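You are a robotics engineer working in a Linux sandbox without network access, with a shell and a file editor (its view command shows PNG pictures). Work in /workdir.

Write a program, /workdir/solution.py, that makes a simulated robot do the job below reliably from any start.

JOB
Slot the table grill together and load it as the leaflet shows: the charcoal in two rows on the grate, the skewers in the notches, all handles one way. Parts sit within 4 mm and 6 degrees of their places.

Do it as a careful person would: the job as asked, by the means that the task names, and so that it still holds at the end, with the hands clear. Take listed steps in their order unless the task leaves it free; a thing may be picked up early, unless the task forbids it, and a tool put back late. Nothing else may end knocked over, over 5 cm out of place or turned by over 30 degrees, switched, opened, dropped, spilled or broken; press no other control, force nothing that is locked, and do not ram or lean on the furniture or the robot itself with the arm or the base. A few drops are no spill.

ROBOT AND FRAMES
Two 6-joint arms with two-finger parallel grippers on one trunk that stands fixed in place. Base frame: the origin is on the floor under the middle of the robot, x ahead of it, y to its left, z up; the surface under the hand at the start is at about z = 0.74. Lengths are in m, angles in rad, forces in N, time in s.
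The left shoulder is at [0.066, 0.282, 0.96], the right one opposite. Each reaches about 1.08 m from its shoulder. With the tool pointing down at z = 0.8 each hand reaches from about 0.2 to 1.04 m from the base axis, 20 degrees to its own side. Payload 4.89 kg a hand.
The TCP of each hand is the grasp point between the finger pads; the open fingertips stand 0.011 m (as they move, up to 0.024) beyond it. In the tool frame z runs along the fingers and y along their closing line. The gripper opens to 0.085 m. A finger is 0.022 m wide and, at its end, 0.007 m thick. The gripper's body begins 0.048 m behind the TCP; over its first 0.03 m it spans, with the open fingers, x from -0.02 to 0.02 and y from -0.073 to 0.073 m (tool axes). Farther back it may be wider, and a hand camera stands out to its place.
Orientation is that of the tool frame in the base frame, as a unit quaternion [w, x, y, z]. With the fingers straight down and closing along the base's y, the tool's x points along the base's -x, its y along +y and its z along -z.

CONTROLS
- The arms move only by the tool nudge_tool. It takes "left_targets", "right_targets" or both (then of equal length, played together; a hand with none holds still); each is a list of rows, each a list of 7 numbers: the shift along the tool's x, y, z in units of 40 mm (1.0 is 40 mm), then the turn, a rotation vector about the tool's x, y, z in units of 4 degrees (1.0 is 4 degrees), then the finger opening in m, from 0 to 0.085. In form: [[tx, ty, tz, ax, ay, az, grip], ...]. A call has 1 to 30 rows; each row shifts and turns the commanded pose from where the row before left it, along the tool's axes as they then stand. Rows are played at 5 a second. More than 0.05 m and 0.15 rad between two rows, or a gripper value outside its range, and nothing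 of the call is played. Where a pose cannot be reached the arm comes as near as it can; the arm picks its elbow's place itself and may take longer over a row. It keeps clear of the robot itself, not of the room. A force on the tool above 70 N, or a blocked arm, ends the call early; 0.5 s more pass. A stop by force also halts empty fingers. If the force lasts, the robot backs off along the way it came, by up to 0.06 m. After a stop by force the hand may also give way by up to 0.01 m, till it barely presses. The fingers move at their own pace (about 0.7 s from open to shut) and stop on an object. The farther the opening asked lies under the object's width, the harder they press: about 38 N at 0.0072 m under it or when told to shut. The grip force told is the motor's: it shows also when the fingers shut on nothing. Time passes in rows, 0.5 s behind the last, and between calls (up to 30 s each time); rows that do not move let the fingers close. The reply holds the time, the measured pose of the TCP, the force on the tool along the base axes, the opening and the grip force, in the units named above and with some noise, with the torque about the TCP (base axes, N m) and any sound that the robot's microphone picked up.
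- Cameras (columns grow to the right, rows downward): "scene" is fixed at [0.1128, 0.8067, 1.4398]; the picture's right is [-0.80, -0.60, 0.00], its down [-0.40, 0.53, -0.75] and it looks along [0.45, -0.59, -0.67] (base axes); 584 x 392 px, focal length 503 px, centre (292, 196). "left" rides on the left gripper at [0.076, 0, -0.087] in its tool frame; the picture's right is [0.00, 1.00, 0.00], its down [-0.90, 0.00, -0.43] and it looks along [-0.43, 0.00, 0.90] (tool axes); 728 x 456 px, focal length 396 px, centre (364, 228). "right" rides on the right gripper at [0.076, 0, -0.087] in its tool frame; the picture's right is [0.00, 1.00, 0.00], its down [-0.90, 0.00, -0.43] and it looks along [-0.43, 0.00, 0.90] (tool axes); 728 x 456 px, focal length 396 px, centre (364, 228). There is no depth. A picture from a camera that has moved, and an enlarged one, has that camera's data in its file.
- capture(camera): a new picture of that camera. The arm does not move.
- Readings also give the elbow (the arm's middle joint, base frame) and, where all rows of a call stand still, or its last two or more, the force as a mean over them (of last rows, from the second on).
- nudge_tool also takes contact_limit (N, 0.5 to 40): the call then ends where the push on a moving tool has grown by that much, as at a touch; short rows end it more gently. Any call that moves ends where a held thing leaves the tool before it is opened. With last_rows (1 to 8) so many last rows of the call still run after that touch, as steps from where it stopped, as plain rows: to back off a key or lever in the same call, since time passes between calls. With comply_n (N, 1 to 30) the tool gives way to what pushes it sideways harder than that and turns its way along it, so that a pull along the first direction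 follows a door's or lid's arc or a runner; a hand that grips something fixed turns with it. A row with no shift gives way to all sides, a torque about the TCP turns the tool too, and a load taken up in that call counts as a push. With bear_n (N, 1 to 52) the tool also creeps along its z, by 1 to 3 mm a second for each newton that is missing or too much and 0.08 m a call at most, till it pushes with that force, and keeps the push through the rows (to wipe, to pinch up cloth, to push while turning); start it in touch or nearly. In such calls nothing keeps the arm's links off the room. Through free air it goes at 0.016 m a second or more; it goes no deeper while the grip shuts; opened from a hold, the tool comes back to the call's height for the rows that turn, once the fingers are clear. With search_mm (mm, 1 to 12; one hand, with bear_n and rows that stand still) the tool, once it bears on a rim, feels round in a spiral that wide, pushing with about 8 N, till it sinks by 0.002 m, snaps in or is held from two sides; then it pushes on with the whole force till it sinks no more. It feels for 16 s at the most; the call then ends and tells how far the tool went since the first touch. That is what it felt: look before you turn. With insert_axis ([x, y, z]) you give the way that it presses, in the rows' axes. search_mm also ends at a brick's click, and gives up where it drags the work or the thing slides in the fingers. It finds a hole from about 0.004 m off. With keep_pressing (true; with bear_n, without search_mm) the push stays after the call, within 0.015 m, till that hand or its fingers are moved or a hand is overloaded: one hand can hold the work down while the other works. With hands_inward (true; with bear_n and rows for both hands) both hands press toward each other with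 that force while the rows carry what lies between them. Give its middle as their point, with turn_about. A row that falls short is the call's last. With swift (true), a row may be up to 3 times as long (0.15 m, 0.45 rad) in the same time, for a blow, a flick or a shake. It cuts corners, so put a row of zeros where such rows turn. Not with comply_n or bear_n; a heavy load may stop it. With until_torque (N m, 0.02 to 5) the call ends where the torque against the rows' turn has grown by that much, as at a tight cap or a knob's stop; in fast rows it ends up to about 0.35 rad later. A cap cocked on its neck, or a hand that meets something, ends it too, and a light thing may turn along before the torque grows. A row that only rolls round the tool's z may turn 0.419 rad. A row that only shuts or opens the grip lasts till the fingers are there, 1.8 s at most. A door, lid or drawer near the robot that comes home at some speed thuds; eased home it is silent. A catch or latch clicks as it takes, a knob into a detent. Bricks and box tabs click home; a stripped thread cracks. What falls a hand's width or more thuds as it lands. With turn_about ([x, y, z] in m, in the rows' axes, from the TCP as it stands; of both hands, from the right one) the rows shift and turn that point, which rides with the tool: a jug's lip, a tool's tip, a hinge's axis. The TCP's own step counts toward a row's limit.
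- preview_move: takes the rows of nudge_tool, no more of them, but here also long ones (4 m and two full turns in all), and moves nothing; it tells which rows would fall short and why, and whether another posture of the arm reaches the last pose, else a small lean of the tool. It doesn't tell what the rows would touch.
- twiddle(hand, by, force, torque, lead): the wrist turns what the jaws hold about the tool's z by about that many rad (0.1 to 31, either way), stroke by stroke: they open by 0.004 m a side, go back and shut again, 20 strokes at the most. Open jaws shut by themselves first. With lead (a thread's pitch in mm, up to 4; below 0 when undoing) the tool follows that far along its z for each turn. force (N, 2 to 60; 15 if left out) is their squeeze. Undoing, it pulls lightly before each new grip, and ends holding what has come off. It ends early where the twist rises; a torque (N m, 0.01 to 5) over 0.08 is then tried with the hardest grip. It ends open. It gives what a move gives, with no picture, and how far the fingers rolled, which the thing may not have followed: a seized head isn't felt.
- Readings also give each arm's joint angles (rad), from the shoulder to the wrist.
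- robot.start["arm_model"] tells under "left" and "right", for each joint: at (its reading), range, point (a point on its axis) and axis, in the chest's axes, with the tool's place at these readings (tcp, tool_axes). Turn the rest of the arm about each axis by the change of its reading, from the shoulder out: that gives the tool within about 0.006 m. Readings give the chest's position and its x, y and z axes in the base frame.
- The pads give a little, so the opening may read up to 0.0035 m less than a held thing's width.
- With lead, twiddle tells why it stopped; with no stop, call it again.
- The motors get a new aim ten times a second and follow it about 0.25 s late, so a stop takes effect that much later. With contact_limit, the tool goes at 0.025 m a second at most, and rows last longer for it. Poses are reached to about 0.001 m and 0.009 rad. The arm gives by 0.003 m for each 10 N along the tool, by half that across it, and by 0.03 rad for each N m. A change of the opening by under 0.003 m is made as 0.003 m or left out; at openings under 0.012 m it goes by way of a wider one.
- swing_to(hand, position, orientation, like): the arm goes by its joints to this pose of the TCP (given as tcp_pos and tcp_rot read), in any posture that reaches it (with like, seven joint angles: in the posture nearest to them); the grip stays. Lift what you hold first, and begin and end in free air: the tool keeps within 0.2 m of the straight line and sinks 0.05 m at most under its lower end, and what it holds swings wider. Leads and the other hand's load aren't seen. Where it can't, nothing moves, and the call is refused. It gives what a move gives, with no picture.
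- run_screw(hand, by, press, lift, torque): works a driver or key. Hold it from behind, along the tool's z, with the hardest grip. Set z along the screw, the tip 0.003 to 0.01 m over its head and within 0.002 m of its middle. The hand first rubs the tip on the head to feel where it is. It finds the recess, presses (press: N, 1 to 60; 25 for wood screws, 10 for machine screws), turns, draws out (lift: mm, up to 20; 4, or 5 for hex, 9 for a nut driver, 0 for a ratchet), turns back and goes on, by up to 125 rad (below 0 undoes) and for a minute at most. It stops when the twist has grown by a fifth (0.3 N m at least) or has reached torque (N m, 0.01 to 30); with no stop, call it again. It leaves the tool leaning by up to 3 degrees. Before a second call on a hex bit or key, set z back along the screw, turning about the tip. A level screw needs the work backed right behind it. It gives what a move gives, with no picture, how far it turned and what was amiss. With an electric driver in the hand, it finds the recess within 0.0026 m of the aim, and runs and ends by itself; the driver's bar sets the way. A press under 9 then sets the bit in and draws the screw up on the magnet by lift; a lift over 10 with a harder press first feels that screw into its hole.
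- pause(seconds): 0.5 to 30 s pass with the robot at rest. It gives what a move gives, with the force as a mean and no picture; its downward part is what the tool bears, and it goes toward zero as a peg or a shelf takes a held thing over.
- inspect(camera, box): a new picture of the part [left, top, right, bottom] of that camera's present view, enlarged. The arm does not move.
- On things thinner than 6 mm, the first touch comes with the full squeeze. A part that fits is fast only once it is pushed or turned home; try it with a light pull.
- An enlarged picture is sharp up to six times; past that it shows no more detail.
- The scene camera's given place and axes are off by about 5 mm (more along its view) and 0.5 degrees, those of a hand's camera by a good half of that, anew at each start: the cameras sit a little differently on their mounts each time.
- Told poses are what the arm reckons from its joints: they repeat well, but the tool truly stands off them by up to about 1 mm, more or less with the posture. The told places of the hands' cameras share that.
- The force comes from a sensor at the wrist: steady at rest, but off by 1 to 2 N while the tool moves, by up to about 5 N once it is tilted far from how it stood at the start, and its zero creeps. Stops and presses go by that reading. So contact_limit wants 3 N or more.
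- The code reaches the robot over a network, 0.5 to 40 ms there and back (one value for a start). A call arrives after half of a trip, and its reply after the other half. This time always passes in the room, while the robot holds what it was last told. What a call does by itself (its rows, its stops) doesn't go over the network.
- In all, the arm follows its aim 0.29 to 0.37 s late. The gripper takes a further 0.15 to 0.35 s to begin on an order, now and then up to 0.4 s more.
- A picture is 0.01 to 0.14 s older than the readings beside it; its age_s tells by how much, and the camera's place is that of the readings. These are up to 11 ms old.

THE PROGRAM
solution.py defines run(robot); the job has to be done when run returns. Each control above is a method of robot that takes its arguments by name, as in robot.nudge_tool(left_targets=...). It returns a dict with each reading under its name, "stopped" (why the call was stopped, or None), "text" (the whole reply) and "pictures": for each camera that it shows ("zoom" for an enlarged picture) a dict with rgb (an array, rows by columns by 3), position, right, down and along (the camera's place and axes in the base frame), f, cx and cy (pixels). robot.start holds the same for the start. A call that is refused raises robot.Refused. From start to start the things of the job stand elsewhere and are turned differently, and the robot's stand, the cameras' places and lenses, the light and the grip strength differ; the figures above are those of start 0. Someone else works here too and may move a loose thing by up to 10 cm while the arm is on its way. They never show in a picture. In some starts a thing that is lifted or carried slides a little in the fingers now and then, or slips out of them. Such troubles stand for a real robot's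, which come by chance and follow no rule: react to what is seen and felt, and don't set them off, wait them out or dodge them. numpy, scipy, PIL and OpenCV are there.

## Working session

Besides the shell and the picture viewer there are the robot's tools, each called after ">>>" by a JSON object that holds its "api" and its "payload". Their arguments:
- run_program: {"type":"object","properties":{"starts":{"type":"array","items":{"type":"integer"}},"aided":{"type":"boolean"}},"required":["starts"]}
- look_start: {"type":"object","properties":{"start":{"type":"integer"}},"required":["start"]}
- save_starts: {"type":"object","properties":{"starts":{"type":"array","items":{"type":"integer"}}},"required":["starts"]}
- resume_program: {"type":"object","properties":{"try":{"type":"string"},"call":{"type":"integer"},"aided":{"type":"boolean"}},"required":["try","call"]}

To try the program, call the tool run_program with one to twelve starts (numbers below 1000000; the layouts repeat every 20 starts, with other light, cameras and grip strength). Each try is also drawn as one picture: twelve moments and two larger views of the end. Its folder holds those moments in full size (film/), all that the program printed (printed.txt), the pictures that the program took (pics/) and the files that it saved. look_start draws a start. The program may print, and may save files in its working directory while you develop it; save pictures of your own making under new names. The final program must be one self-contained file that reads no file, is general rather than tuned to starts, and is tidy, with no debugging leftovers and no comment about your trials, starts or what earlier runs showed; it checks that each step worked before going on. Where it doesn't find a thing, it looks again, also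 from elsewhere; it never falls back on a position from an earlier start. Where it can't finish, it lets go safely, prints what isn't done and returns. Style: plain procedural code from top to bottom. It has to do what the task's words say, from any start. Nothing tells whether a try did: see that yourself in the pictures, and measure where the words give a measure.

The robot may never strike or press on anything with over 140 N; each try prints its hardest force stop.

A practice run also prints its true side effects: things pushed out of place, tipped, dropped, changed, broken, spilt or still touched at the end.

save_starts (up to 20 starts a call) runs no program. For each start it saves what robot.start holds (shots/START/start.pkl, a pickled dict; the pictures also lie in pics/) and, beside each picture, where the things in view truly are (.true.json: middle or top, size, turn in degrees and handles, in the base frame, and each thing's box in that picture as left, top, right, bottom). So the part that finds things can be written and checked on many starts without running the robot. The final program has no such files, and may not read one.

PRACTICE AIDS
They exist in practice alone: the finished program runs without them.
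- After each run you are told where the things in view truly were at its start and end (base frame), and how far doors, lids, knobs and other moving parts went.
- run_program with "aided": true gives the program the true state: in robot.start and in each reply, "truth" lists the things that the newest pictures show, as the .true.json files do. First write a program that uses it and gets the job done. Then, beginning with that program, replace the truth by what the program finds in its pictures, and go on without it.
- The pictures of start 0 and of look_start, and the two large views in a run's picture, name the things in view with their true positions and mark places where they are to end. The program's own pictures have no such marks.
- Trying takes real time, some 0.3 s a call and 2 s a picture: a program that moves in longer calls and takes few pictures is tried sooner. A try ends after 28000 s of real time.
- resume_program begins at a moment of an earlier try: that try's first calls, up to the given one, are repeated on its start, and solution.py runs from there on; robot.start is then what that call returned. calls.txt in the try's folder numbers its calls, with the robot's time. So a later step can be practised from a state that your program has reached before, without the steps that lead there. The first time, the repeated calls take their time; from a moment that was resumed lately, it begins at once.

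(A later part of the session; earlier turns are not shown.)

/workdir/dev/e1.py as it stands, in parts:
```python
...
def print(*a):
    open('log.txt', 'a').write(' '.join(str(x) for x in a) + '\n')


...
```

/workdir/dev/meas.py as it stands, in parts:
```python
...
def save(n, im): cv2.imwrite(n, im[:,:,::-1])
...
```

```bash
cd /workdir && python - <<'E'
from PIL import Image, ImageDraw
import glob
for d in sorted(glob.glob('/workdir/runs/029_*')):
    fs=sorted(glob.glob(d+'/pics/*.json'))
    n=[int(f.split('/')[-1][:3]) for f in fs]
    print(d[-3:],len(fs),''.join(str(min(b-a,9)) for a,b in zip(n,n[1:])))
fs=sorted(glob.glob('/workdir/runs/029_start415/pics/*.png'))[-36:]
S=Image.new('RGB',(320*6,200*6))
for i,f in enumerate(fs):
    im=Image.open(f).convert('RGB').resize((320,200)); ImageDraw.Draw(im).text((5,5),f.split('/')[-1],fill='yellow'); S.paste(im,((i%6)*320,(i//6)*200))
S.save('/workdir/tmp/f415.png')
E
cat src/60_looking.py
```

```text
412 141 00523223224232232243232523233299223893229722296322872228722287222862327722286223762327632277222772322726222362622236262223626222362622227262
413 141 00522322324232232243232523233299223892329632396322872228722286322772237722286222862327623277222772322726222272622236262223626222362622228262
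414 146 0052232232423223224323252323329922322393892329723297223772327722287222772228623277222772227722286222862422626322262722226272222626322262623226262
415 166 005223223242322322432325232332992238923297222962328623286223772228623277222862237632277222837623277232263622227262222726222272622226362222522622522622522523522522622
416 148 005223223242322322432325232332992238923292222638623286322863228622286322772228622376232762327623277222772322627222262722226272222627222262623227262
417 162 00522322324232232252323523233299223892328723287232228722377222872228622377222862228622223222222232223222228624277222772322726222272622227262222726222263622226272
418 147 00522322324232232252323523233299223223892328723287232862428622377222862237632222377222772227723286222862422626322262722226272222626322262623226262
419 166 005223223242322322523235232332992232238932297222962328623286223772228623277222862228622232222222232322222427632277222222862222726222272623227262222726222262722226272
420 141 00522322324232232252323432323299223893229722396322872237722287222862327722286223762327632277222862222726232362622236262223626222272622227262
421 144 00522322324232232243232523233299223893229228723297232862328622377222862237632286222862328624277222862323626222362622236262223626222272622227262
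422 141 00522322324232232252323432323299223892329722296322872237722286322772237722286222862228622387222872322726222362622236262223626222272622227262
423 141 00522322324232232243232523233299223893228732296322872428622377222862237722286222862228623376322772322726222272622227262222726222272622227262


# ---------------------------------------------------------------- looking round

COUNTS = {"end plate": 2, "ash pan": 1, "grate": 1, "cube": 8, "side plate": 2, "skewer": 6}
TURNS = {"end plate": 2, "ash pan": 2, "grate": 2, "cube": 4, "side plate": 2, "skewer": 1}
MIDDLES = {"end plate": (0, 0, 42.5), "ash pan": (0, 0, 10), "grate": (0, 0, 23), "cube": (0, 0, 12.5),
           "side plate": (0, 0, 37.5), "skewer": (-24, 0, 0)}


def middle_of(kind, place):
    """The frame in the middle of a part."""
    return place @ pose(np.array(MIDDLES[kind]) * MM)


def misfit(kind, place, goal):
    """How far a part is from its goal, as a share of what is allowed. The angle keeps a margin for misreading."""
    turned = yaw_of(place) - yaw_of(goal)
    goal = goal @ upright(0, 0, 0, turned - wrap(turned, 2 * math.pi / TURNS[kind]))
    distance, angle = gap_between(middle_of(kind, place), middle_of(kind, goal))
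    return max(distance / 0.004, angle / (4.5 * DEG))


def take_picture(job):
    hand = job["hand"]
    shot = job["robot"].capture(camera=hand)["pictures"][hand]
    told = pose(shot["position"])
    told[:3, :3] = Rotation.from_matrix(np.stack([shot["right"], shot["down"], shot["along"]], 1)).as_matrix()
    return dict(rgb=np.ascontiguousarray(shot["rgb"], np.uint8), f=shot["f"], camera=told @ job["mount"][hand],
                centre=np.array([shot["cx"], shot["cy"]]) - 0.5,
                gripper=(gripper_shape(job["reading"][hand + "_width"]), tool_of(job)))


def look_from(job, tool, point):
    """A picture from this tool pose, leaned about the point looked at where the arm needs it."""
    travel(job, leaned_in(job["hand"], tool, point), WIDE)
    return take_picture(job)


def hand_for(job, point):
    """The working hand, unless the point lies well on the other one's side."""
    if SIDES[job["hand"]] * point[1] > -0.15:
        return job["hand"]
    return "left" if point[1] > 0 else "right"


def grill_bodies(job):
    parts = [("base", np.eye(4)), *job["placed"].values()]
    return [(SHAPES[kind], job["base"] @ place) for kind, place in parts]


def likely_leads(job, kind):
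    """The best sightings of a kind, no more than are still loose."""
    loose = COUNTS[kind] - sum(other == kind for other, _ in job["placed"].values())
    return [lead for lead in job["leads"] if lead["kind"] == kind][:loose]


def bodies_besides(job, part):
    """Everything known to be there, except this part."""
    return grill_bodies(job) + [(SHAPES[kind], lead["pose"]) for kind in COUNTS for lead in likely_leads(job, kind)
                                if kind != part["kind"] or not clash(lead, part)]


def over_grill(job, point, margin=0.0):
    return (abs(carry(inverse(job["base"]), point)[:2]) < np.array([0.075, 0.135]) + margin).all()


def forget(job, part):
    job["leads"] = [lead for lead in job["leads"] if lead["kind"] != part["kind"] or not clash(lead, part)]


def note_parts(job, picture, kind, centre=None):
    """Add the loose parts of a kind that the picture shows: by their colour, and round a centre."""
    guesses = guesses_by_colour(picture, kind) if "width" in LOOKS[kind] else []
    if centre is not None and kind in ("end plate", "side plate"):
        guesses += guesses_round(centre, kind, 130, 0)
    elif centre is not None and kind == "ash pan":
        guesses += guesses_round(centre, kind, 200, 100)
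    found = spot(picture, kind, [guess for guess in guesses if not over_grill(job, guess[:3, 3], -0.01)])
    job["leads"] = best_apart(job["leads"] + [part for part in found if not over_grill(job, part["pose"][:3, 3])])


def survey(job, hand, shift=0.0):
    """Pictures of this hand's half of the table."""
    take_hand(job, hand)
    ahead = np.array([0.40, 0.52, 0.64, 0.76]) + shift
    spots = [(x, SIDES[hand] * 0.42) for x in ahead] + [(x, SIDES[hand] * (0.12 - shift)) for x in ahead[::-1]]
    return [look_from(job, tool_down(x, y, 1.06), (x, y, TABLE)) for x, y in spots]


def find_base(job):
    """Survey the table till the base is seen; gives the pictures."""
    for shift in (0.0, -0.06):
        pictures = [picture for hand in ("right", "left") for picture in survey(job, hand, shift)]
        found = best_apart([part for view in pictures for part in spot(view, "base", guesses_by_colour(view, "base"))])
        if found:
            job["base"] = found[0]["pose"]
            return pictures
    raise RuntimeError("the grill base is nowhere to be seen")


def note_survey(job, pictures, kinds):
    """Add what the pictures show. The steel parts are sought round the rack that holds the green plates."""
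    for coloured in (True, False):
        for picture, kind in itertools.product(pictures, kinds):
            if coloured == ("width" in LOOKS[kind]):
                note_parts(job, picture, kind, None if coloured else job["rack"])
        if job["rack"] is None and likely_leads(job, "end plate"):
            job["rack"] = likely_leads(job, "end plate")[0]["pose"]


def calibrate(job, hand):
    """Find how the hand's camera truly sits, and where the base is, from views of the bare base."""
    take_hand(job, hand)
    shape, guess, views = SHAPES["base"], job["base"], []
    for x, y, z, yaw in ((0, -60, 140, 90), (0, -35, 280, 90), (10, 0, 220, 0), (0, 35, 280, -90), (0, 60, 140, -90)):
        picture = look_from(job, guess @ tool_down(x * MM, y * MM, z * MM, yaw * DEG), guess[:3, 3])
        place, share = match([picture], shape, guess, (15, 15, 7, 1, 1, 3))
        if share > LOOKS["base"]["trust"]:
            views.append((picture, place))
    prior = np.array([3 * MM] * 3 + [0.4 * DEG] * 3 + [20 * MM, 20 * MM, 4 * DEG])
    corners = np.array(list(itertools.product((-75, 75), (-135, 135), (10, 26)))) * MM

    def scenes_of(values):
        return [(picture, picture["camera"] @ pose(values[:3], values[3:6]), shape,
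                 guess @ upright(*values[6:8], 0, values[8]), [picture["gripper"]]) for picture, _ in views]

    def misses(values):
        gaps = [project(picture, carry(place, corners), camera) - project(picture, carry(seen, corners))
                for (picture, camera, _, place, _), (_, seen) in zip(scenes_of(values), views)]
        return np.append(gaps, values / prior)

    if len(views) < 3:
        return False
    values = least_squares(misses, np.zeros(9), loss="soft_l1", x_scale=prior).x
    values, share = fit_edges(scenes_of, values, prior, (4, 3, 2, 2))
    if share < LOOKS["base"]["trust"]:
        return False
    job["mount"][hand] = job["mount"][hand] @ pose(values[:3], values[3:6])
    job["base"] = scenes_of(values)[0][3]
    return True


def track_base(job, pictures, extra=(), least=0.0):
    """Follow the base, should it have shifted by the least distance or more. Extra bodies may hide it, too."""
    for spread, trust in (((3, 3, 0, 0, 0, 1), 0.45), ((30, 30, 0, 0, 0, 10), 0.52), ((110, 110, 0, 0, 0, 30), 0.58)):
        place, share = match(pictures, SHAPES["base"], job["base"], spread, grill_bodies(job)[1:] + list(extra))
        if share > trust:
            if gap_between(place, job["base"])[0] >= least:
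                job["base"] = place
            return


def sight(job, pictures, kind, guess, spread):
    """The part that the pictures show within the spread round a guess: a dict of kind, pose and rating."""
    bodies = bodies_besides(job, dict(kind=kind, pose=guess))
    place, rating = match(pictures, SHAPES[kind], guess, spread, bodies, middle_of(kind, guess))
    if kind == "skewer" or not over_grill(job, middle_of(kind, place)[:3, 3]):
        rating *= max(core_share(picture, kind, place, LOOKS[kind]["colour"]) for picture in pictures)
    elif kind == "cube":
        # Everything on the grill is dark; a cube's top is plain where the grate is striped.
        rating = (rating + np.mean([core_share(picture, kind, place, "plain") for picture in pictures])) / 2
    part = dict(kind=kind, pose=place, rating=rating, pictures=pictures)
    if any(other == kind and misfit(kind, place, job["base"] @ spot) < 1 for other, spot in job["placed"].values()):
        part["rating"] = 0.0
    return part


def sight_skewer(job, pictures, guess):
    """The skewer near a guess. It may point either way, slope, and lie on something; its handle is wooden."""
    def merit(part):
        return part["rating"] + 0.1 * core_share(pictures[-1], "skewer", part["pose"] @ pose((-0.102, 0, 0)), "wood")

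    x, y, z = guess[:3, 3]
    guesses = [upright(x, y, max(z, TABLE + 0.022), yaw_of(guess) + flip) @ pose(turn=(0, slope * DEG, 0))
               for flip in (0, math.pi) for slope in (0, 16, -16)]
    rough = max((sight(job, pictures, "skewer", place, (15, 12, 14, 0, 9, 7)) for place in guesses), key=merit)
    return sight(job, pictures, "skewer", rough["pose"], (5, 3, 5, 0, 3, 2))


def views_of(job, lead):
    """Pictures of a lead from above: two for a part on the grill, and two for a skewer, with both its ends in view."""
    x, y, z = point = middle_of(lead["kind"], lead["pose"])[:3, 3]
    take_hand(job, hand_for(job, point))
    if lead["kind"] != "skewer":
        asides = (-0.05, 0.05) if over_grill(job, point) else (0,)
        return [look_from(job, tool_down(x - 0.015, y + aside, z + 0.21), point) for aside in asides]
    across = upright(*lead["pose"][:3, 3], wrap(yaw_of(lead["pose"]) + math.pi / 2, math.pi))
    return [look_from(job, across @ tool_down(ahead, 0, 0.19), point) for ahead in (-0.05, 0.05)]


def look_at(job, lead):
    """Look at a lead and renew the leads of its kind; gives the part if it is still there."""
    kind, pictures = lead["kind"], views_of(job, lead)
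    forget(job, lead)
    if kind == "skewer":
        part = sight_skewer(job, pictures, lead["pose"])
    else:
        part = sight(job, pictures, kind, lead["pose"], LOOKS[kind]["near"])
    if kind == "cube":
        job["leads"] = [other for other in job["leads"]
                        if other["kind"] != kind or over_grill(job, other["pose"][:3, 3])
                        or core_share(pictures[0], kind, other["pose"], None) < 1]
    found = part["rating"] > LOOKS[kind]["trust"]
    for picture in pictures:
        note_parts(job, picture, kind, None if found else lead["pose"])
    if not found:
        return None
    forget(job, part)
    job["leads"] = best_apart(job["leads"] + [part])
    return part


def note_fallen_cubes(job, pictures):
    """Add the cubes that lean on something or lie on the base: each dark place is tried in its nearest views."""
    points, bodies = grid_at(22)[::10, ::10], grill_bodies(job)
    seen, dark = (np.array([colour_at(picture, colour, points).ravel() for picture in pictures]).T
                  for colour in (None, "dark"))
    for point, sights, hits in zip(points.reshape(-1, 3), seen, dark):
        if hits.sum() <= max(1, sights.sum() / 2) or over_grill(job, point, (-0.025, -0.01)):
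            continue
        views = sorted(itertools.compress(pictures, hits), key=lambda view: math.dist(view["camera"][:3, 3], point))[:3]
        for yaw in (0, 45 * DEG):
            guess = upright(*point[:2], TABLE + 7 * MM, yaw)
            spread, pivot = (11, 11, 3, 25, 25, 23), middle_of("cube", guess)
            place, share = match(views, SHAPES["cube"], guess, spread, bodies, pivot)
            rating = share * core_share(views[0], "cube", place, "dark")
            if rating > LOOKS["cube"]["trust"]:
                job["leads"] = best_apart(job["leads"] + [dict(kind="cube", pose=place, rating=rating)])


def search(job, kind, thorough):
    """Look for parts of a kind: round the place where one was last seen, or all over the table."""
    last = job["last seen"].get(kind)
    if thorough or last is None:
        hands = (job["hand"], "left" if job["hand"] == "right" else "right")
        pictures = [picture for hand in hands for picture in survey(job, hand, 0.06 - 0.06 * thorough)]
        note_survey(job, pictures, [kind])
        if kind == "cube":
            note_fallen_cubes(job, pictures)
        return
    x, y = last[:2, 3]
    take_hand(job, hand_for(job, (x, y)))
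    for ahead in (-0.09, 0.03, 0.11):
        spot_x = float(np.clip(x + ahead, 0.3, job["base"][0, 3] + 0.12))
        note_parts(job, look_from(job, tool_down(spot_x, y, 1.02), (spot_x, y, TABLE)), kind, last)
```

View /workdir/tmp/f415.png

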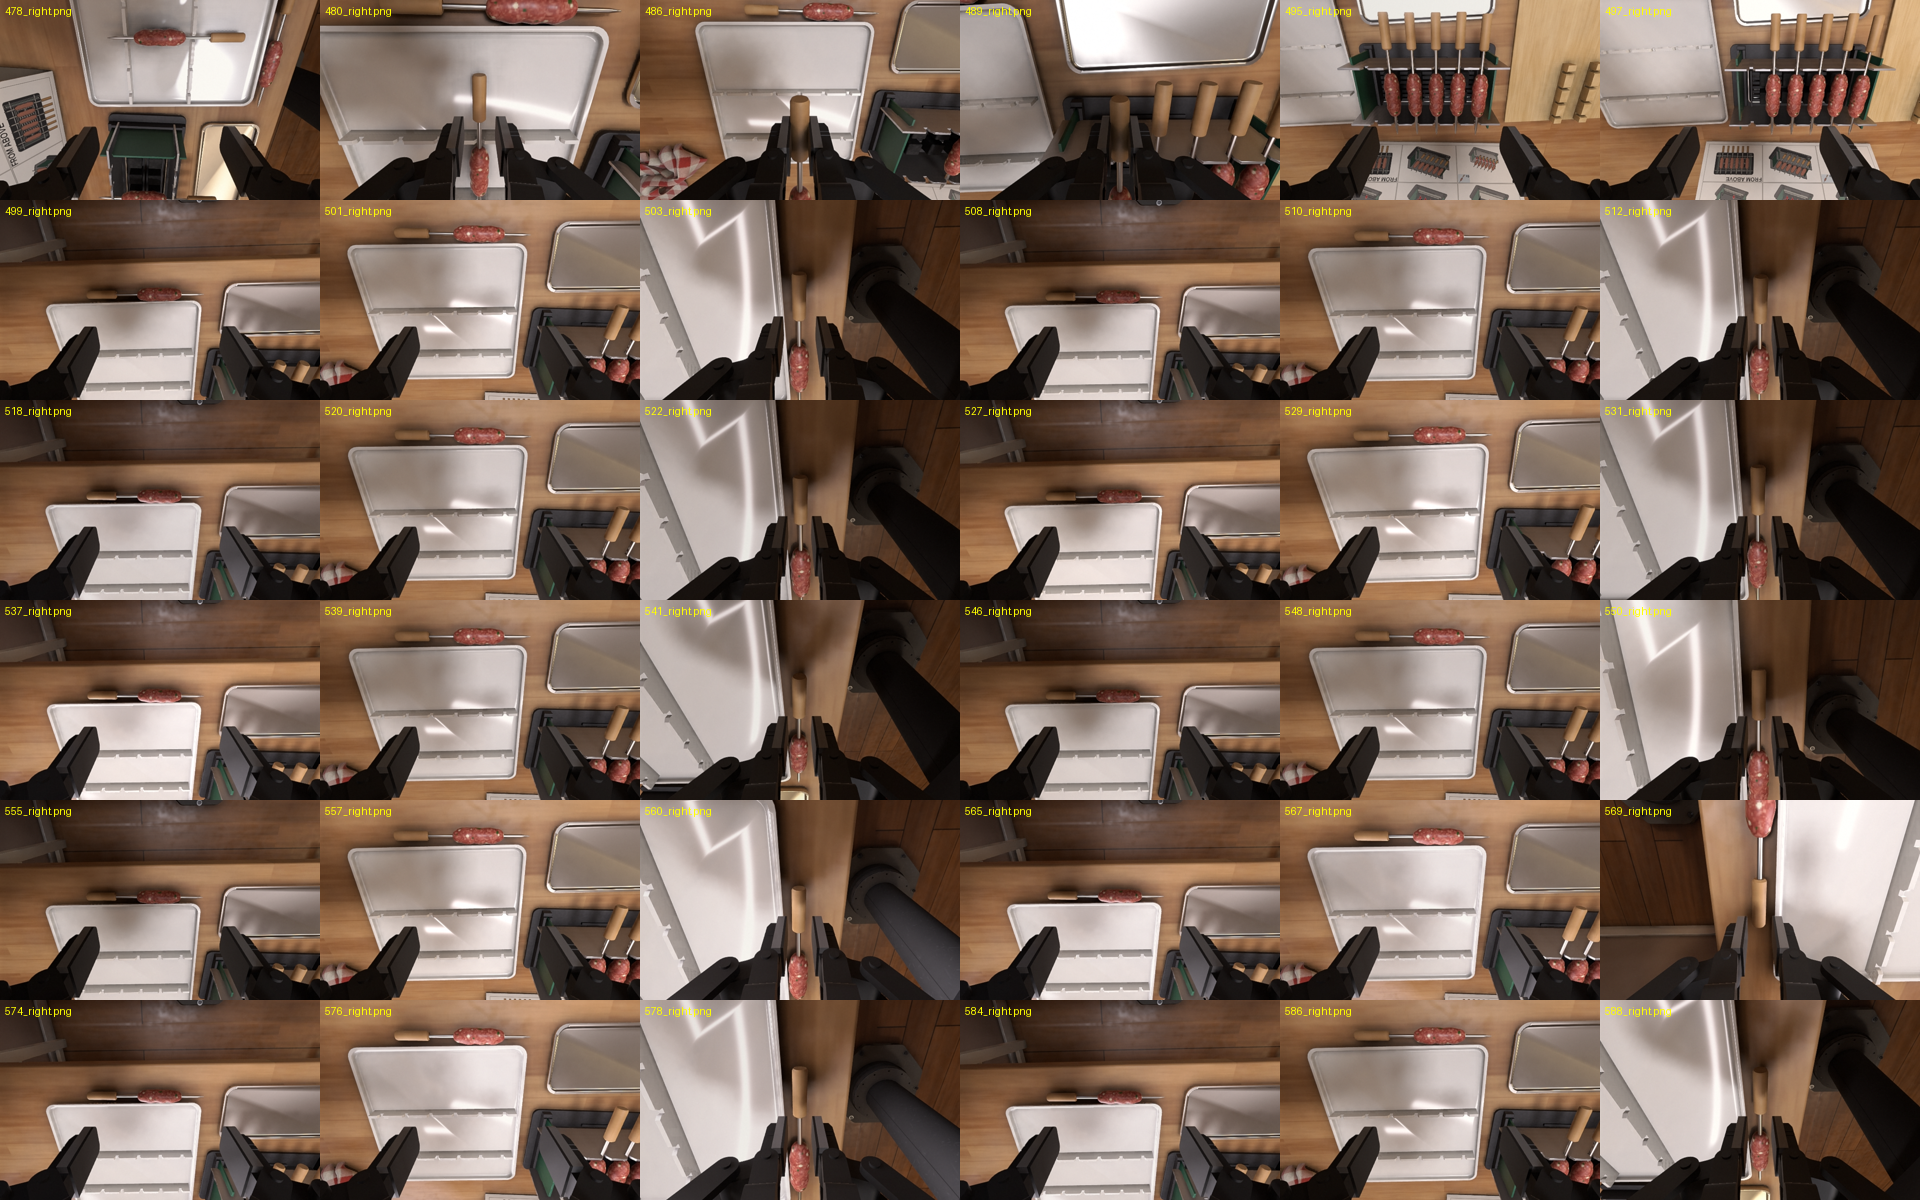

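```bash
cd /workdir && ls -d runs/*start*15 runs/*start*35 runs/*start*55 runs/*start*75 2>/dev/null; python - <<'E'
from PIL import Image, ImageDraw
import glob
fs=['runs/029_start415/pics/%s_right.png'%n for n in (501,503,512,569)]
fs+=[sorted(glob.glob('runs/029_start415/pics/*right.png'))[8], sorted(glob.glob('runs/022_start315/pics/*right.png'))[8]]
S=Image.new('RGB',(728*2,456*3))
for i,f in enumerate(fs):
    im=Image.open(f).convert('RGB'); ImageDraw.Draw(im).text((5,5),f,fill='yellow'); S.paste(im,((i%2)*728,(i//2)*456))
S.save('tmp/f415.png')
def calls(s): return [l.split() for l in open('/workdir/runs/029_start%s/calls.txt'%s)]
C=calls('415'); caps=[i for i,c in enumerate(C) if c[-1]=='capture']
fs=sorted(glob.glob('/workdir/runs/029_start415/pics/*.png')); off=len(fs)-len(caps)
name={caps[i-off]:fs[i].split('/')[-1] for i in range(off,len(fs))}
print(' | '.join('%s %s %s'%(C[i][0],C[i][1],name.get(i,C[i][-1][:1])) for i in range(caps[-31],len(C))))
E
cat dev/trace.py
```

```text
runs/008_start15
runs/009_start15
runs/011_start115
runs/016_start155
runs/017_start175
runs/019_start235
runs/020_start235
runs/022_start315
runs/029_start415
449 816.9 497_right.png | 450 820.7 n | 451 820.7 499_right.png | 452 822.8 n | 453 822.8 501_right.png | 454 829.0 n | 455 829.0 503_right.png | 456 830.8 n | 457 833.1 n | 458 834.8 n | 459 839.8 n | 460 839.8 508_right.png | 461 841.9 n | 462 841.9 510_right.png | 463 848.4 n | 464 848.4 512_right.png | 465 850.1 n | 466 852.8 n | 467 854.5 n | 468 859.4 n | 469 859.4 518_right.png | 470 861.5 n | 471 861.5 520_right.png | 472 867.9 n | 473 867.9 522_right.png | 474 869.5 n | 475 872.1 n | 476 873.8 n | 477 878.8 n | 478 878.8 527_right.png | 479 880.9 n | 480 880.9 529_right.png | 481 887.2 n | 482 887.2 531_right.png | 483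 889.0 n | 484 891.6 n | 485 893.3 n | 486 898.3 n | 487 898.3 537_right.png | 488 900.4 n | 489 900.4 539_right.png | 490 907.0 n | 491 907.0 541_right.png | 492 908.8 n | 493 911.5 n | 494 913.2 n | 495 918.5 n | 496 918.5 546_right.png | 497 920.6 n | 498 920.6 548_right.png | 499 927.0 n | 500 927.0 550_right.png | 501 928.7 n | 502 931.4 n | 503 933.1 n | 504 938.3 n | 505 938.3 555_right.png | 506 940.5 n | 507 940.5 557_right.png | 508 946.9 n | 509 946.9 560_right.png | 510 948.6 n | 511 951.3 n | 512 953.0 n | 513 958.1 n | 514 958.1 565_right.png | 515 960.2 n | 516 960.2 567_right.png | 517 966.7 n | 518 966.7 569_right.png | 519 968.5 n | 520 971.1 n | 521 972.8 n | 522 977.9 n | 523 977.9 574_right.png | 524 980.0 n | 525 980.0 576_right.png | 526 986.4 n | 527 986.4 578_right.png | 528 988.0 n | 529 990.8 n | 530 992.4 n | 531 997.5 n | 532 997.5 584_right.png | 533 999.5 n | 534 999.6 586_right.png | 535 1006.4 n | 536 1006.4 588_right.png | 537 1008.1 n | 538 1010.7 n | 539 1012.4 n | 540 1017.3 n


# ================================================================ DEV TRACE (not part of the final program)
import pickle, time, traceback
MIDDLES["base"] = (0, 0, 13)
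np.set_printoptions(precision=1, suppress=True, linewidth=200)
_S = dict(n=0, truth=[], job=None, t0=time.process_time())
_NAMES = {'base': 'grill base', 'end plate': 'green end plate', 'ash pan': 'ash pan', 'grate': 'fire grate', 'cube': 'charcoal cube', 'side plate': 'notched side plate', 'skewer': 'beef skewer'}
def _log(*a):
    j = _S['job']; open('log.txt', 'a').write('%4.0f p%03d ' % (j['reading']['clock'] if j else 0, _S['n']) + ' '.join(str(x) for x in a) + '\n')
def _p(X): return '[%.0f %.0f %.1f y%.1f t%.1f]' % (*X[:3, 3] / MM, yaw_of(X) / DEG, math.acos(min(1, abs(X[2, 2]))) / DEG)
def _err(kind, X):
    c = middle_of(kind, X)[:3, 3]; T = [t for t in _S['truth'] if t['name'] == _NAMES[kind]]
    if not T: return ''
    t = min(T, key=lambda t: np.linalg.norm(c - t['centre']))
    if np.linalg.norm(c - t['centre']) > 0.02: return 'err ?'
    return 'err %s ty%.1f tt%d' % ((c - t['centre']) / MM, wrap(yaw_of(X) / DEG - t['yaw'], 90), t['tilt'])
class _Robot:
    def __init__(s, r): s.r = r; s.start = r.start; s.Refused = r.Refused
    def capture(s, **k):
        x = s.r.capture(**k); _S['truth'] = x.get('truth', []); _S['n'] += 1; return x
    def inspect(s, **k):
        x = s.r.inspect(**k); _S['truth'] = x.get('truth', []); _S['n'] += 1; return x
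    def nudge_tool(s, **k):
        x = s.r.nudge_tool(**k); h = 'left' if 'left_targets' in k else 'right'
        extra = [l for l in x['text'].split('\n') if not l.startswith(('left', 'right', 'clock', 'chest', 'stopped'))]
        if x['stopped']: _log('      stop:', x['stopped'][11:60], np.array(x[h + '_tcp_pos']) / MM, np.array(x[h + '_force']), 'lim', k.get('contact_limit'))
        if extra: _log('      TEXT', str(extra)[:200])
        return x
def _wrap(name, after):
    f = globals()[name]
    def g(*a, **k):
        r = f(*a, **k)
        try: after(r, *a, **k)
        except Exception: _log('traceerr', traceback.format_exc()[-200:])
        return r
    globals()[name] = g
def _pic(p, job):
    _S['job'] = job
    cv2.imwrite('p%03d.jpg' % _S['n'], p['rgb'][:, :, ::-1], [cv2.IMWRITE_JPEG_QUALITY, 97, cv2.IMWRITE_JPEG_SAMPLING_FACTOR, cv2.IMWRITE_JPEG_SAMPLING_FACTOR_444])
    st = {k: ([{a: b for a, b in l.items() if a != 'pictures'} for l in v] if k == 'leads' else v) for k, v in job.items() if k != 'robot'}
    st['reading'] = {k: v for k, v in job['reading'].items() if k not in ('pictures', 'text', 'truth', 'arm_model')}
    pickle.dump(dict({k: v for k, v in p.items() if k != 'rgb'}, truth=_S['truth'], job=st, by=[f.name for f in traceback.extract_stack() if f.name not in ('g', '_pic')][-4:]), open('p%03d.pkl' % _S['n'], 'wb'))
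_wrap('take_picture', _pic)
_wrap('calibrate', lambda r, job, hand: _log('calibrate', hand, r, job['mount'][hand][:3, 3] / MM, _p(job['base']), _err('base', job['base'])))
_wrap('note_survey', lambda r, job, p, kinds: _log('leads', {k: [round(float(l['rating']), 2) for l in job['leads'] if l['kind'] == k] for k in kinds}))
_wrap('look_at', lambda r, job, lead: _log('  look', job['hand'], lead['kind'], *(('%.2f' % r['rating'], _p(r['pose']), _err(r['kind'], r['pose'])) if r else ('MISSING', _p(lead['pose'])))))
_wrap('search', lambda r, job, kind, th: _log('  SEARCH', kind, th, [(_p(l['pose']), round(float(l['rating']), 2)) for l in job['leads'] if l['kind'] == kind]))
_wrap('travel', lambda r, job, goal, *a: r or _log('    TRAVEL FAILED', _p(goal), _p(tool_of(job))))
_wrap('lay_back', lambda r, job: _log('  LAID BACK'))
_ch = choose_hold
def choose_hold(*a): _S['way'] = w = _ch(*a); return w
def _pick(r, job, part, place):
    w = _S['way']; h = job['held']
    _log('  pick', 'ok' if r else 'FAILED', job['hand'], 'cost %.1f' % w['cost'], _p(w['start'] @ w['hold']), 'hold', _p(w['hold']), 'open %.0f' % (w['opening'] / MM), 'w %.1f' % (job['reading'][job['hand'] + '_width'] / MM), _err(part['kind'], h['grasp'] @ h['pose']) if h else '')
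_wrap('pick', _pick)
def _mh(r, job, p):
    h = job['held']; d = h['pose'] @ inverse(h['taken']); d = pose((0, 0, -0.012)) @ d @ pose((0, 0, 0.012))
    _log('    hold', d[:3, 3] / MM, turn_of(d) / DEG, _err(h['kind'], tool_of(job) @ h['pose']))
_wrap('measure_hold', _mh)
_tb = track_base
def track_base(job, *a):
    b = job['base']; _tb(job, *a); d = inverse(b) @ job['base']
    if (job['base'] is b and not a[2:] == (0.005,)) or np.linalg.norm(d[:3, 3]) > 0.001: _log('    base', 'NOT SEEN' if job['base'] is b else _p(d), _err('base', job['base']))
_lg = let_go
def let_go(job, o):
    h = job['held']
    if h: _log('    release at', _p(inverse(job['base']) @ tool_of(job) @ h['pose']), np.array(job['reading'][job['hand'] + '_force']))
    _lg(job, o)
_sg = sight_on_grill
def sight_on_grill(job, pictures, kind, place):
    r = _sg(job, pictures, kind, place); _S['m'].append((r, kind, place)); return r
_cs = check_step
def check_step(job, number, allowed):
    _S['m'] = []; before = set(job['placed']); _cs(job, number, allowed)
    for k, (r, kind, place) in enumerate(_S['m']):
        n = next(i for i, s in enumerate(STEPS) if s[1] is place); ok = n in job['placed']
        if k and (ok or (not r and n not in before)): continue
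        tag = ('seated' if ok else 'NOT SEATED') if not k else 'AUDIT %d' % n
        if not r: _log(tag, kind, 'nothing there'); continue
        X = r['pose']; d = inverse(job['base']) @ middle_of(kind, X)
        _log(tag, kind, '%.2f' % r['rating'], (d - middle_of(kind, place))[:3, 3] / MM, turn_of(d @ inverse(place)) / DEG, _err(kind, X))
_ho = holding
def holding(job):
    h = job['held']; r = _ho(job)
    if h and not r: _log('  LOST', h['kind'], _p(tool_of(job) @ h['pose']), 'from', _p(h['grasp'] @ h['taken']), 'w %.1f' % (job['reading'][job['hand'] + '_width'] / MM))
    return r
_run = run
def run(robot):
    try: _run(_Robot(robot))
    except Exception: _log('CRASH', traceback.format_exc()); print(traceback.format_exc()[-600:])
    import resource; _log('END cpu %.0f mem %.0f' % (time.process_time() - _S['t0'], resource.getrusage(0).ru_maxrss / 1000))
```

View /workdir/tmp/f415.png

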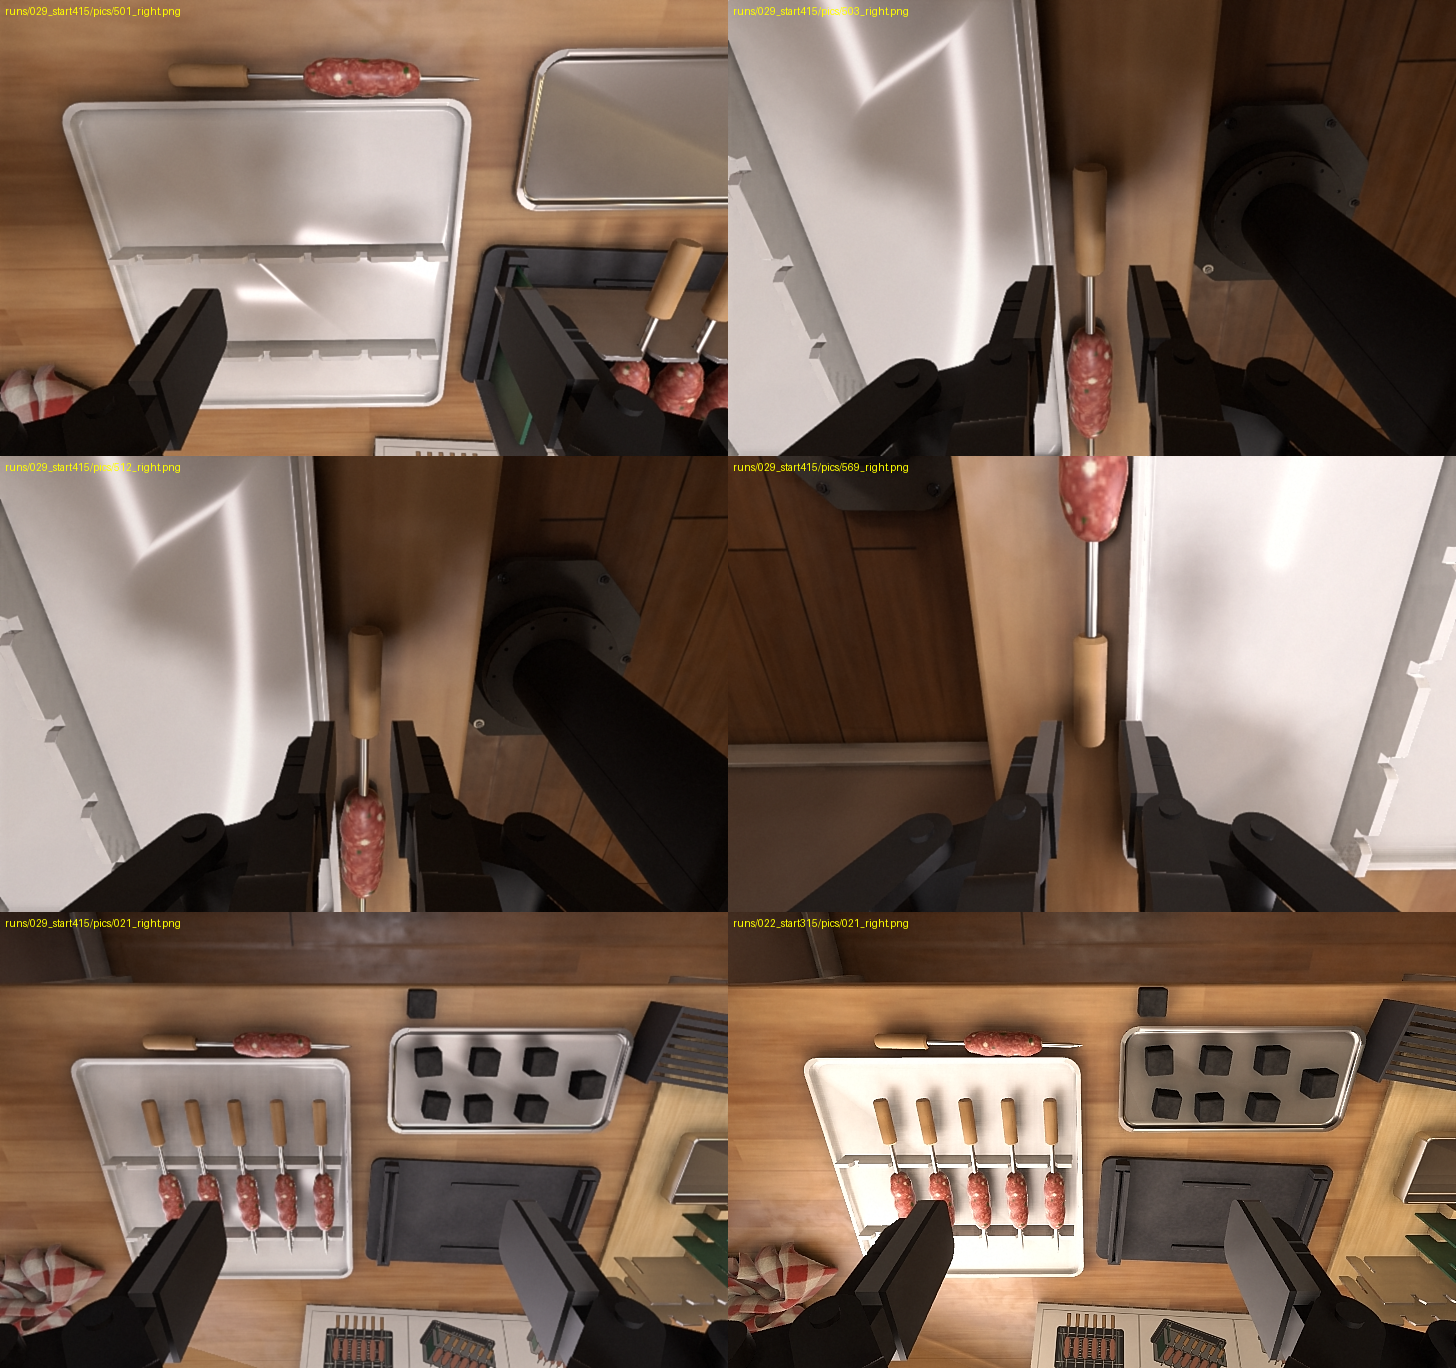

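```bash
cd /workdir && for r in 022_start315 020_start235 019_start235 017_start175 016_start155; do echo == $r; awk '/look right skewer|look left skewer/{buf=buf"\n--"} {buf=buf"\n"$0} END{print buf}' runs/$r/log.txt | tail -16 | cut -c1-200; done; sed -n 1,200p dev/lab2.py
```

```text
== 022_start315
 828 p134     hold [-0.  0.  0.] [0. 0. 0.] err ?
 832 p134     release at [1 -54 94.2 y-0.2 t0.4] [ 0.1  0.5 -1.1]
 839 p136 seated skewer 0.70 [ 0.1 -0.2 -0.8] [ 0.   0.6 -0.2] err ?
--
 845 p138   look right skewer 0.81 [407 -208 752.9 y89.4 t2.1] err ?
 853 p139       stop: row 11 (right hand): the force on the tool change [ 405.2 -303.2  770. ] [-0.8  0.9  0.7] lim 5
 857 p139   pick FAILED right cost 1.6 [406 -306 764.3 y89.4 t2.1] hold [-98 0 15.0 y-0.0 t0.0] open 24 w 24.0 
--
 864 p141   look right skewer 0.80 [407 -207 754.2 y89.2 t2.0] err ?
 872 p142       stop: row 11 (right hand): the force on the tool change [ 406.  -304.8  770. ] [ 0.2  0.7 -0.2] lim 5
 882 p142   pick ok right cost 1.6 [406 -306 765.7 y89.2 t2.0] hold [-98 0 15.0 y-0.0 t0.0] open 18 w 13.3 err ?
 882 p143     hold [0. 0. 0.] [0. 0. 0.] err ?
 887 p144     hold [-0.  0.  0.] [0. 0. 0.] err ?
 891 p144     release at [0 -90 95.1 y-0.1 t0.2] [0.1 0.7 0.9]
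 898 p146 seated skewer 0.81 [-0.5 -1.  -0.6] [-0.   0.9 -0.1] err ?
 903 p146 END cpu 101 mem 223
== 020_start235
1272 p191   look right skewer 0.79 [590 -164 761.1 y0.1 t0.7] err [0.2 0.6 0.8] ty0.1 tt0
1288 p192   pick ok right cost 0.0 [492 -165 774.9 y0.1 t0.7] hold [-98 0 15.0 y-0.0 t0.0] open 24 w 13.3 err [0.5 0.3 1.4] ty0.3 tt0
1288 p193     hold [ 0.  0. -0.] [0. 0. 0.] err [ 1.1 -0.1  1.5] ty0.3 tt0
1290 p194     hold [ 0.  0. -0.] [0. 0. 0.] err [0.6 0.3 1.5] ty-0.4 tt1
1294 p194     release at [-0 -54 96.4 y-0.2 t0.5] [0.6 1.9 3.4]
1302 p196 seated skewer 0.74 [-0.1  0.8 -0.5] [0.  0.1 0.1] err [ 1.3  0.6 -0.5] ty0.5 tt0
--
1308 p198   look right skewer 0.71 [408 -208 754.8 y89.2 t2.1] err ?
1315 p199       stop: row 10 (right hand): the force on the tool change [ 405.4 -305.5  770.2] [-0.8  1.   0.8] lim 5
1325 p199   pick ok right cost 1.6 [406 -306 766.2 y89.2 t2.1] hold [-98 0 15.0 y-0.0 t0.0] open 24 w 13.3 err ?
1325 p200     hold [ 0.  0. -0.] [ 0. -0.  0.] err ?
1330 p201     hold [ 0.  0. -0.] [ 0. -0.  0.] err ?
1332 p201       stop: row 6 (right hand): the force on the tool changed [517.1 -63.7 854.6] [0.5 0.6 1. ] lim 4
1334 p201     release at [1 -90 95.3 y0.0 t0.3] [0.5 0.6 1. ]
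1341 p203 seated skewer 0.73 [ 0.7  0.  -1.1] [ 0.  -0.3  0.2] err ?
1346 p203 END cpu 201 mem 230
== 019_start235
 518 p079     hold [-0.  0. -0.] [0. 0. 0.] err [-0.7 -0.2 -0.1] ty-0.5 tt0
 520 p079       stop: row 6 (left hand): the force on the tool changed  [604.2  82.8 818.6] [-0.1  0.1 -0.8] lim 4
 523 p079     release at [-18 64 37.6 y-0.0 t5.7] [-0.1  0.1 -0.8]
 530 p081 seated cube 0.84 [-0.1 -0.8 -0. ] [ 0.   0.  -0.6] err [-0.1  0.3  0.5] ty-0.4 tt0
 533 p082   look left cube 0.95 [474 2 743.5 y-85.9 t0.0] err [-0.4 -0.   0. ] ty0.1 tt0
 545 p083   pick ok left cost 0.1 [474 2 780.5 y4.1 t0.0] hold [-0 0 37.0 y-0.0 t0.0] open 40 w 25.2 err [-0.7 -0.3  0.4] ty0.5 tt0
 548 p084     hold [-0.  0. -0.] [0. 0. 0.] err [-0.3 -0.2  0.1] ty-0.6 tt0
 552 p084     release at [-18 -21 36.0 y-0.0 t0.2] [-0.6 -0.2  0. ]
 559 p086 seated cube 0.85 [-0.4  0.5 -0. ] [0.  0.  0.6] err [-0.7  0.9  0.5] ty-0.2 tt0
 566 p089   SEARCH cube 0 []
 605 p105 leads {'cube': []}
 605 p105   SEARCH cube 1 []
 645 p121 leads {'cube': []}
 645 p121   SEARCH cube 2 []
 654 p123 NOT SEATED cube nothing there
 659 p123 END cpu 88 mem 234
== 017_start175
 713 p129     hold [-0.  0.  0.] [ 0. -0.  0.] err ?
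 717 p129     release at [0 -54 95.2 y-0.1 t0.4] [0.2 0.3 0.3]
 724 p131 seated skewer 0.78 [ 0.7 -0.2 -0.9] [ 0.   0.2 -0.1] err ?
--
 729 p133   look right skewer 0.73 [409 -207 752.8 y88.7 t0.5] err ?
 736 p134       stop: row 9 (right hand): the force on the tool changed [ 406.4 -304.3  775.8] [-0.3  0.4  0.8] lim 5
 740 p134   pick FAILED right cost 1.6 [407 -306 766.9 y88.7 t0.5] open 24 w 23.9 
--
 746 p136   look right skewer 0.76 [409 -209 752.8 y89.1 t2.0] err ?
 753 p137       stop: row 10 (right hand): the force on the tool change [ 406.4 -305.   770.1] [0.1 0.7 0.8] lim 5
 762 p137   pick ok right cost 1.6 [408 -308 764.3 y89.1 t2.0] open 18 w 13.3 err ?
 762 p138     hold [ 0.  0. -0.] [0. 0. 0.] err ?
 767 p139     hold [ 0.  0. -0.] [0. 0. 0.] err ?
 771 p139     release at [-0 -90 95.0 y-0.0 t0.5] [-0.4  0.7  2.1]
 778 p141 seated skewer 0.78 [ 1.  -0.5 -1.1] [0.  0.3 0. ] err ?
 782 p141 END cpu 43 mem 221
== 016_start155
 730 p134   look right skewer 0.82 [408 -207 750.9 y88.2 t1.7] err ?
 736 p135       stop: row 10 (right hand): the force on the tool change [ 405.8 -304.4  775.5] [ 0.1 -0.4  0.8] lim 5
 741 p135   pick FAILED right cost 1.6 [405 -305 768.7 y88.2 t1.7] open 28 w 27.6 
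--
 745 p136   look right skewer 0.76 [409 -208 750.0 y88.9 t0.2] err ?
 751 p137       stop: row 9 (right hand): the force on the tool changed [ 406.2 -296.5  775.8] [-0.4 -0.3  0.7] lim 5
 755 p137   pick FAILED right cost 3.1 [407 -298 765.4 y88.9 t0.2] open 28 w 27.6 
--
 760 p138   look right skewer 0.81 [408 -208 749.8 y88.7 t0.1] err ?
 767 p139       stop: row 10 (right hand): the force on the tool change [ 405.6 -310.8  770.6] [-0.8 -0.8  0.9] lim 5
 776 p139   pick ok right cost 4.0 [406 -310 765.7 y88.7 t11.9] open 28 w 13.2 err ?
 776 p140     hold [ 0.1 -0.   4.6] [-0.  -0.2  0. ] err ?
 781 p141     hold [ 0.1 -0.   4.6] [ 0.  -0.2  0. ] err ?
 784 p141     release at [-0 -90 94.2 y0.1 t0.2] [-0.7 -0.1  0.2]
 792 p143 seated skewer 0.73 [ 1.   0.3 -0.8] [ 0.  -0.3  0.1] err ?
 796 p143 END cpu 60 mem 204
# offline lab for traced runs
import glob,pickle,sys,os,time
for _f in sorted(glob.glob('/workdir/src/*.py')): exec(compile(open(_f).read(),_f,'exec'))
MIDDLES["base"] = (0, 0, 13)
np.set_printoptions(precision=1,suppress=True,linewidth=200)
NAMES={'base':'grill base','end plate':'green end plate','ash pan':'ash pan','grate':'fire grate','cube':'charcoal cube','side plate':'notched side plate','skewer':'beef skewer'}
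def P(run,n):
    d=run if '/' in run else '/workdir/runs/'+run
    p=pickle.load(open('%s/p%03d.pkl'%(d,n),'rb')); p['rgb']=np.ascontiguousarray(cv2.imread('%s/p%03d.jpg'%(d,n))[:,:,::-1]); p['n']=n; return p
def nums(run): return sorted(int(os.path.basename(f)[1:4]) for f in glob.glob('/workdir/runs/%s/p[0-9][0-9][0-9].pkl'%run))
def meta(run,n): return pickle.load(open('/workdir/runs/%s/p%03d.pkl'%(run,n),'rb'))
def draw(p,items=(),im=None,bodies=(),gamma=0.7,r=14):
    im=(255*(p['rgb']/255.)**gamma).astype(np.uint8) if im is None else im
    for shape,place in items:
        s=visible_edges(p,shape,place,list(bodies)+[p['gripper']])
        if not len(s['points']): continue
        uv=project(p,carry(place,s['points'])); off,st=nearest_edges(p,uv,s['normals'],2,s['contour']&shape['dark'])
        for q,o,w in zip(uv,off,st): cv2.circle(im,tuple(np.round(q*16).astype(int)),r,(0,255,0) if w*math.exp(-o*o/2)>0.4 else (255,0,0),-1,cv2.LINE_AA,4)
    return im
def crop(p,im,point,half=80,scale=2):
    u,v=project(p,np.asarray(point)); h=(half,half) if np.isscalar(half) else half
    return cv2.resize(cv2.getRectSubPix(im,(2*h[0],2*h[1]),(float(u),float(v))),None,fx=scale,fy=scale,interpolation=cv2.INTER_CUBIC)
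def sheet(ims,cols=2,name='/workdir/tmp/v.png',scale=1,labels=None):
    ims=[cv2.resize(i,None,fx=scale,fy=scale,interpolation=cv2.INTER_AREA) if scale!=1 else i.copy() for i in ims]
    H=max(i.shape[0] for i in ims); W=max(i.shape[1] for i in ims); rows=-(-len(ims)//cols)
    out=np.zeros((rows*H,cols*W,3),np.uint8)
    for k,i in enumerate(ims):
        if labels: cv2.putText(i,str(labels[k]),(4,16),0,0.5,(255,255,0),1,cv2.LINE_AA)
        out[k//cols*H:k//cols*H+i.shape[0],k%cols*W:k%cols*W+i.shape[1]]=i
    cv2.imwrite(name,out[:,:,::-1])
def truth(p,kind): return [t for t in p['truth'] if t['name']==NAMES[kind]]
def terr(p,kind,X):
    c=middle_of(kind,X)[:3,3]; T=truth(p,kind)
    if not T: return None
    t=min(T,key=lambda t:np.linalg.norm(c-t['centre']))
    return np.r_[(c-t['centre'])/MM,wrap(yaw_of(X)/DEG-t['yaw'],90),t['tilt']] if np.linalg.norm(c-t['centre'])<0.02 else None
```

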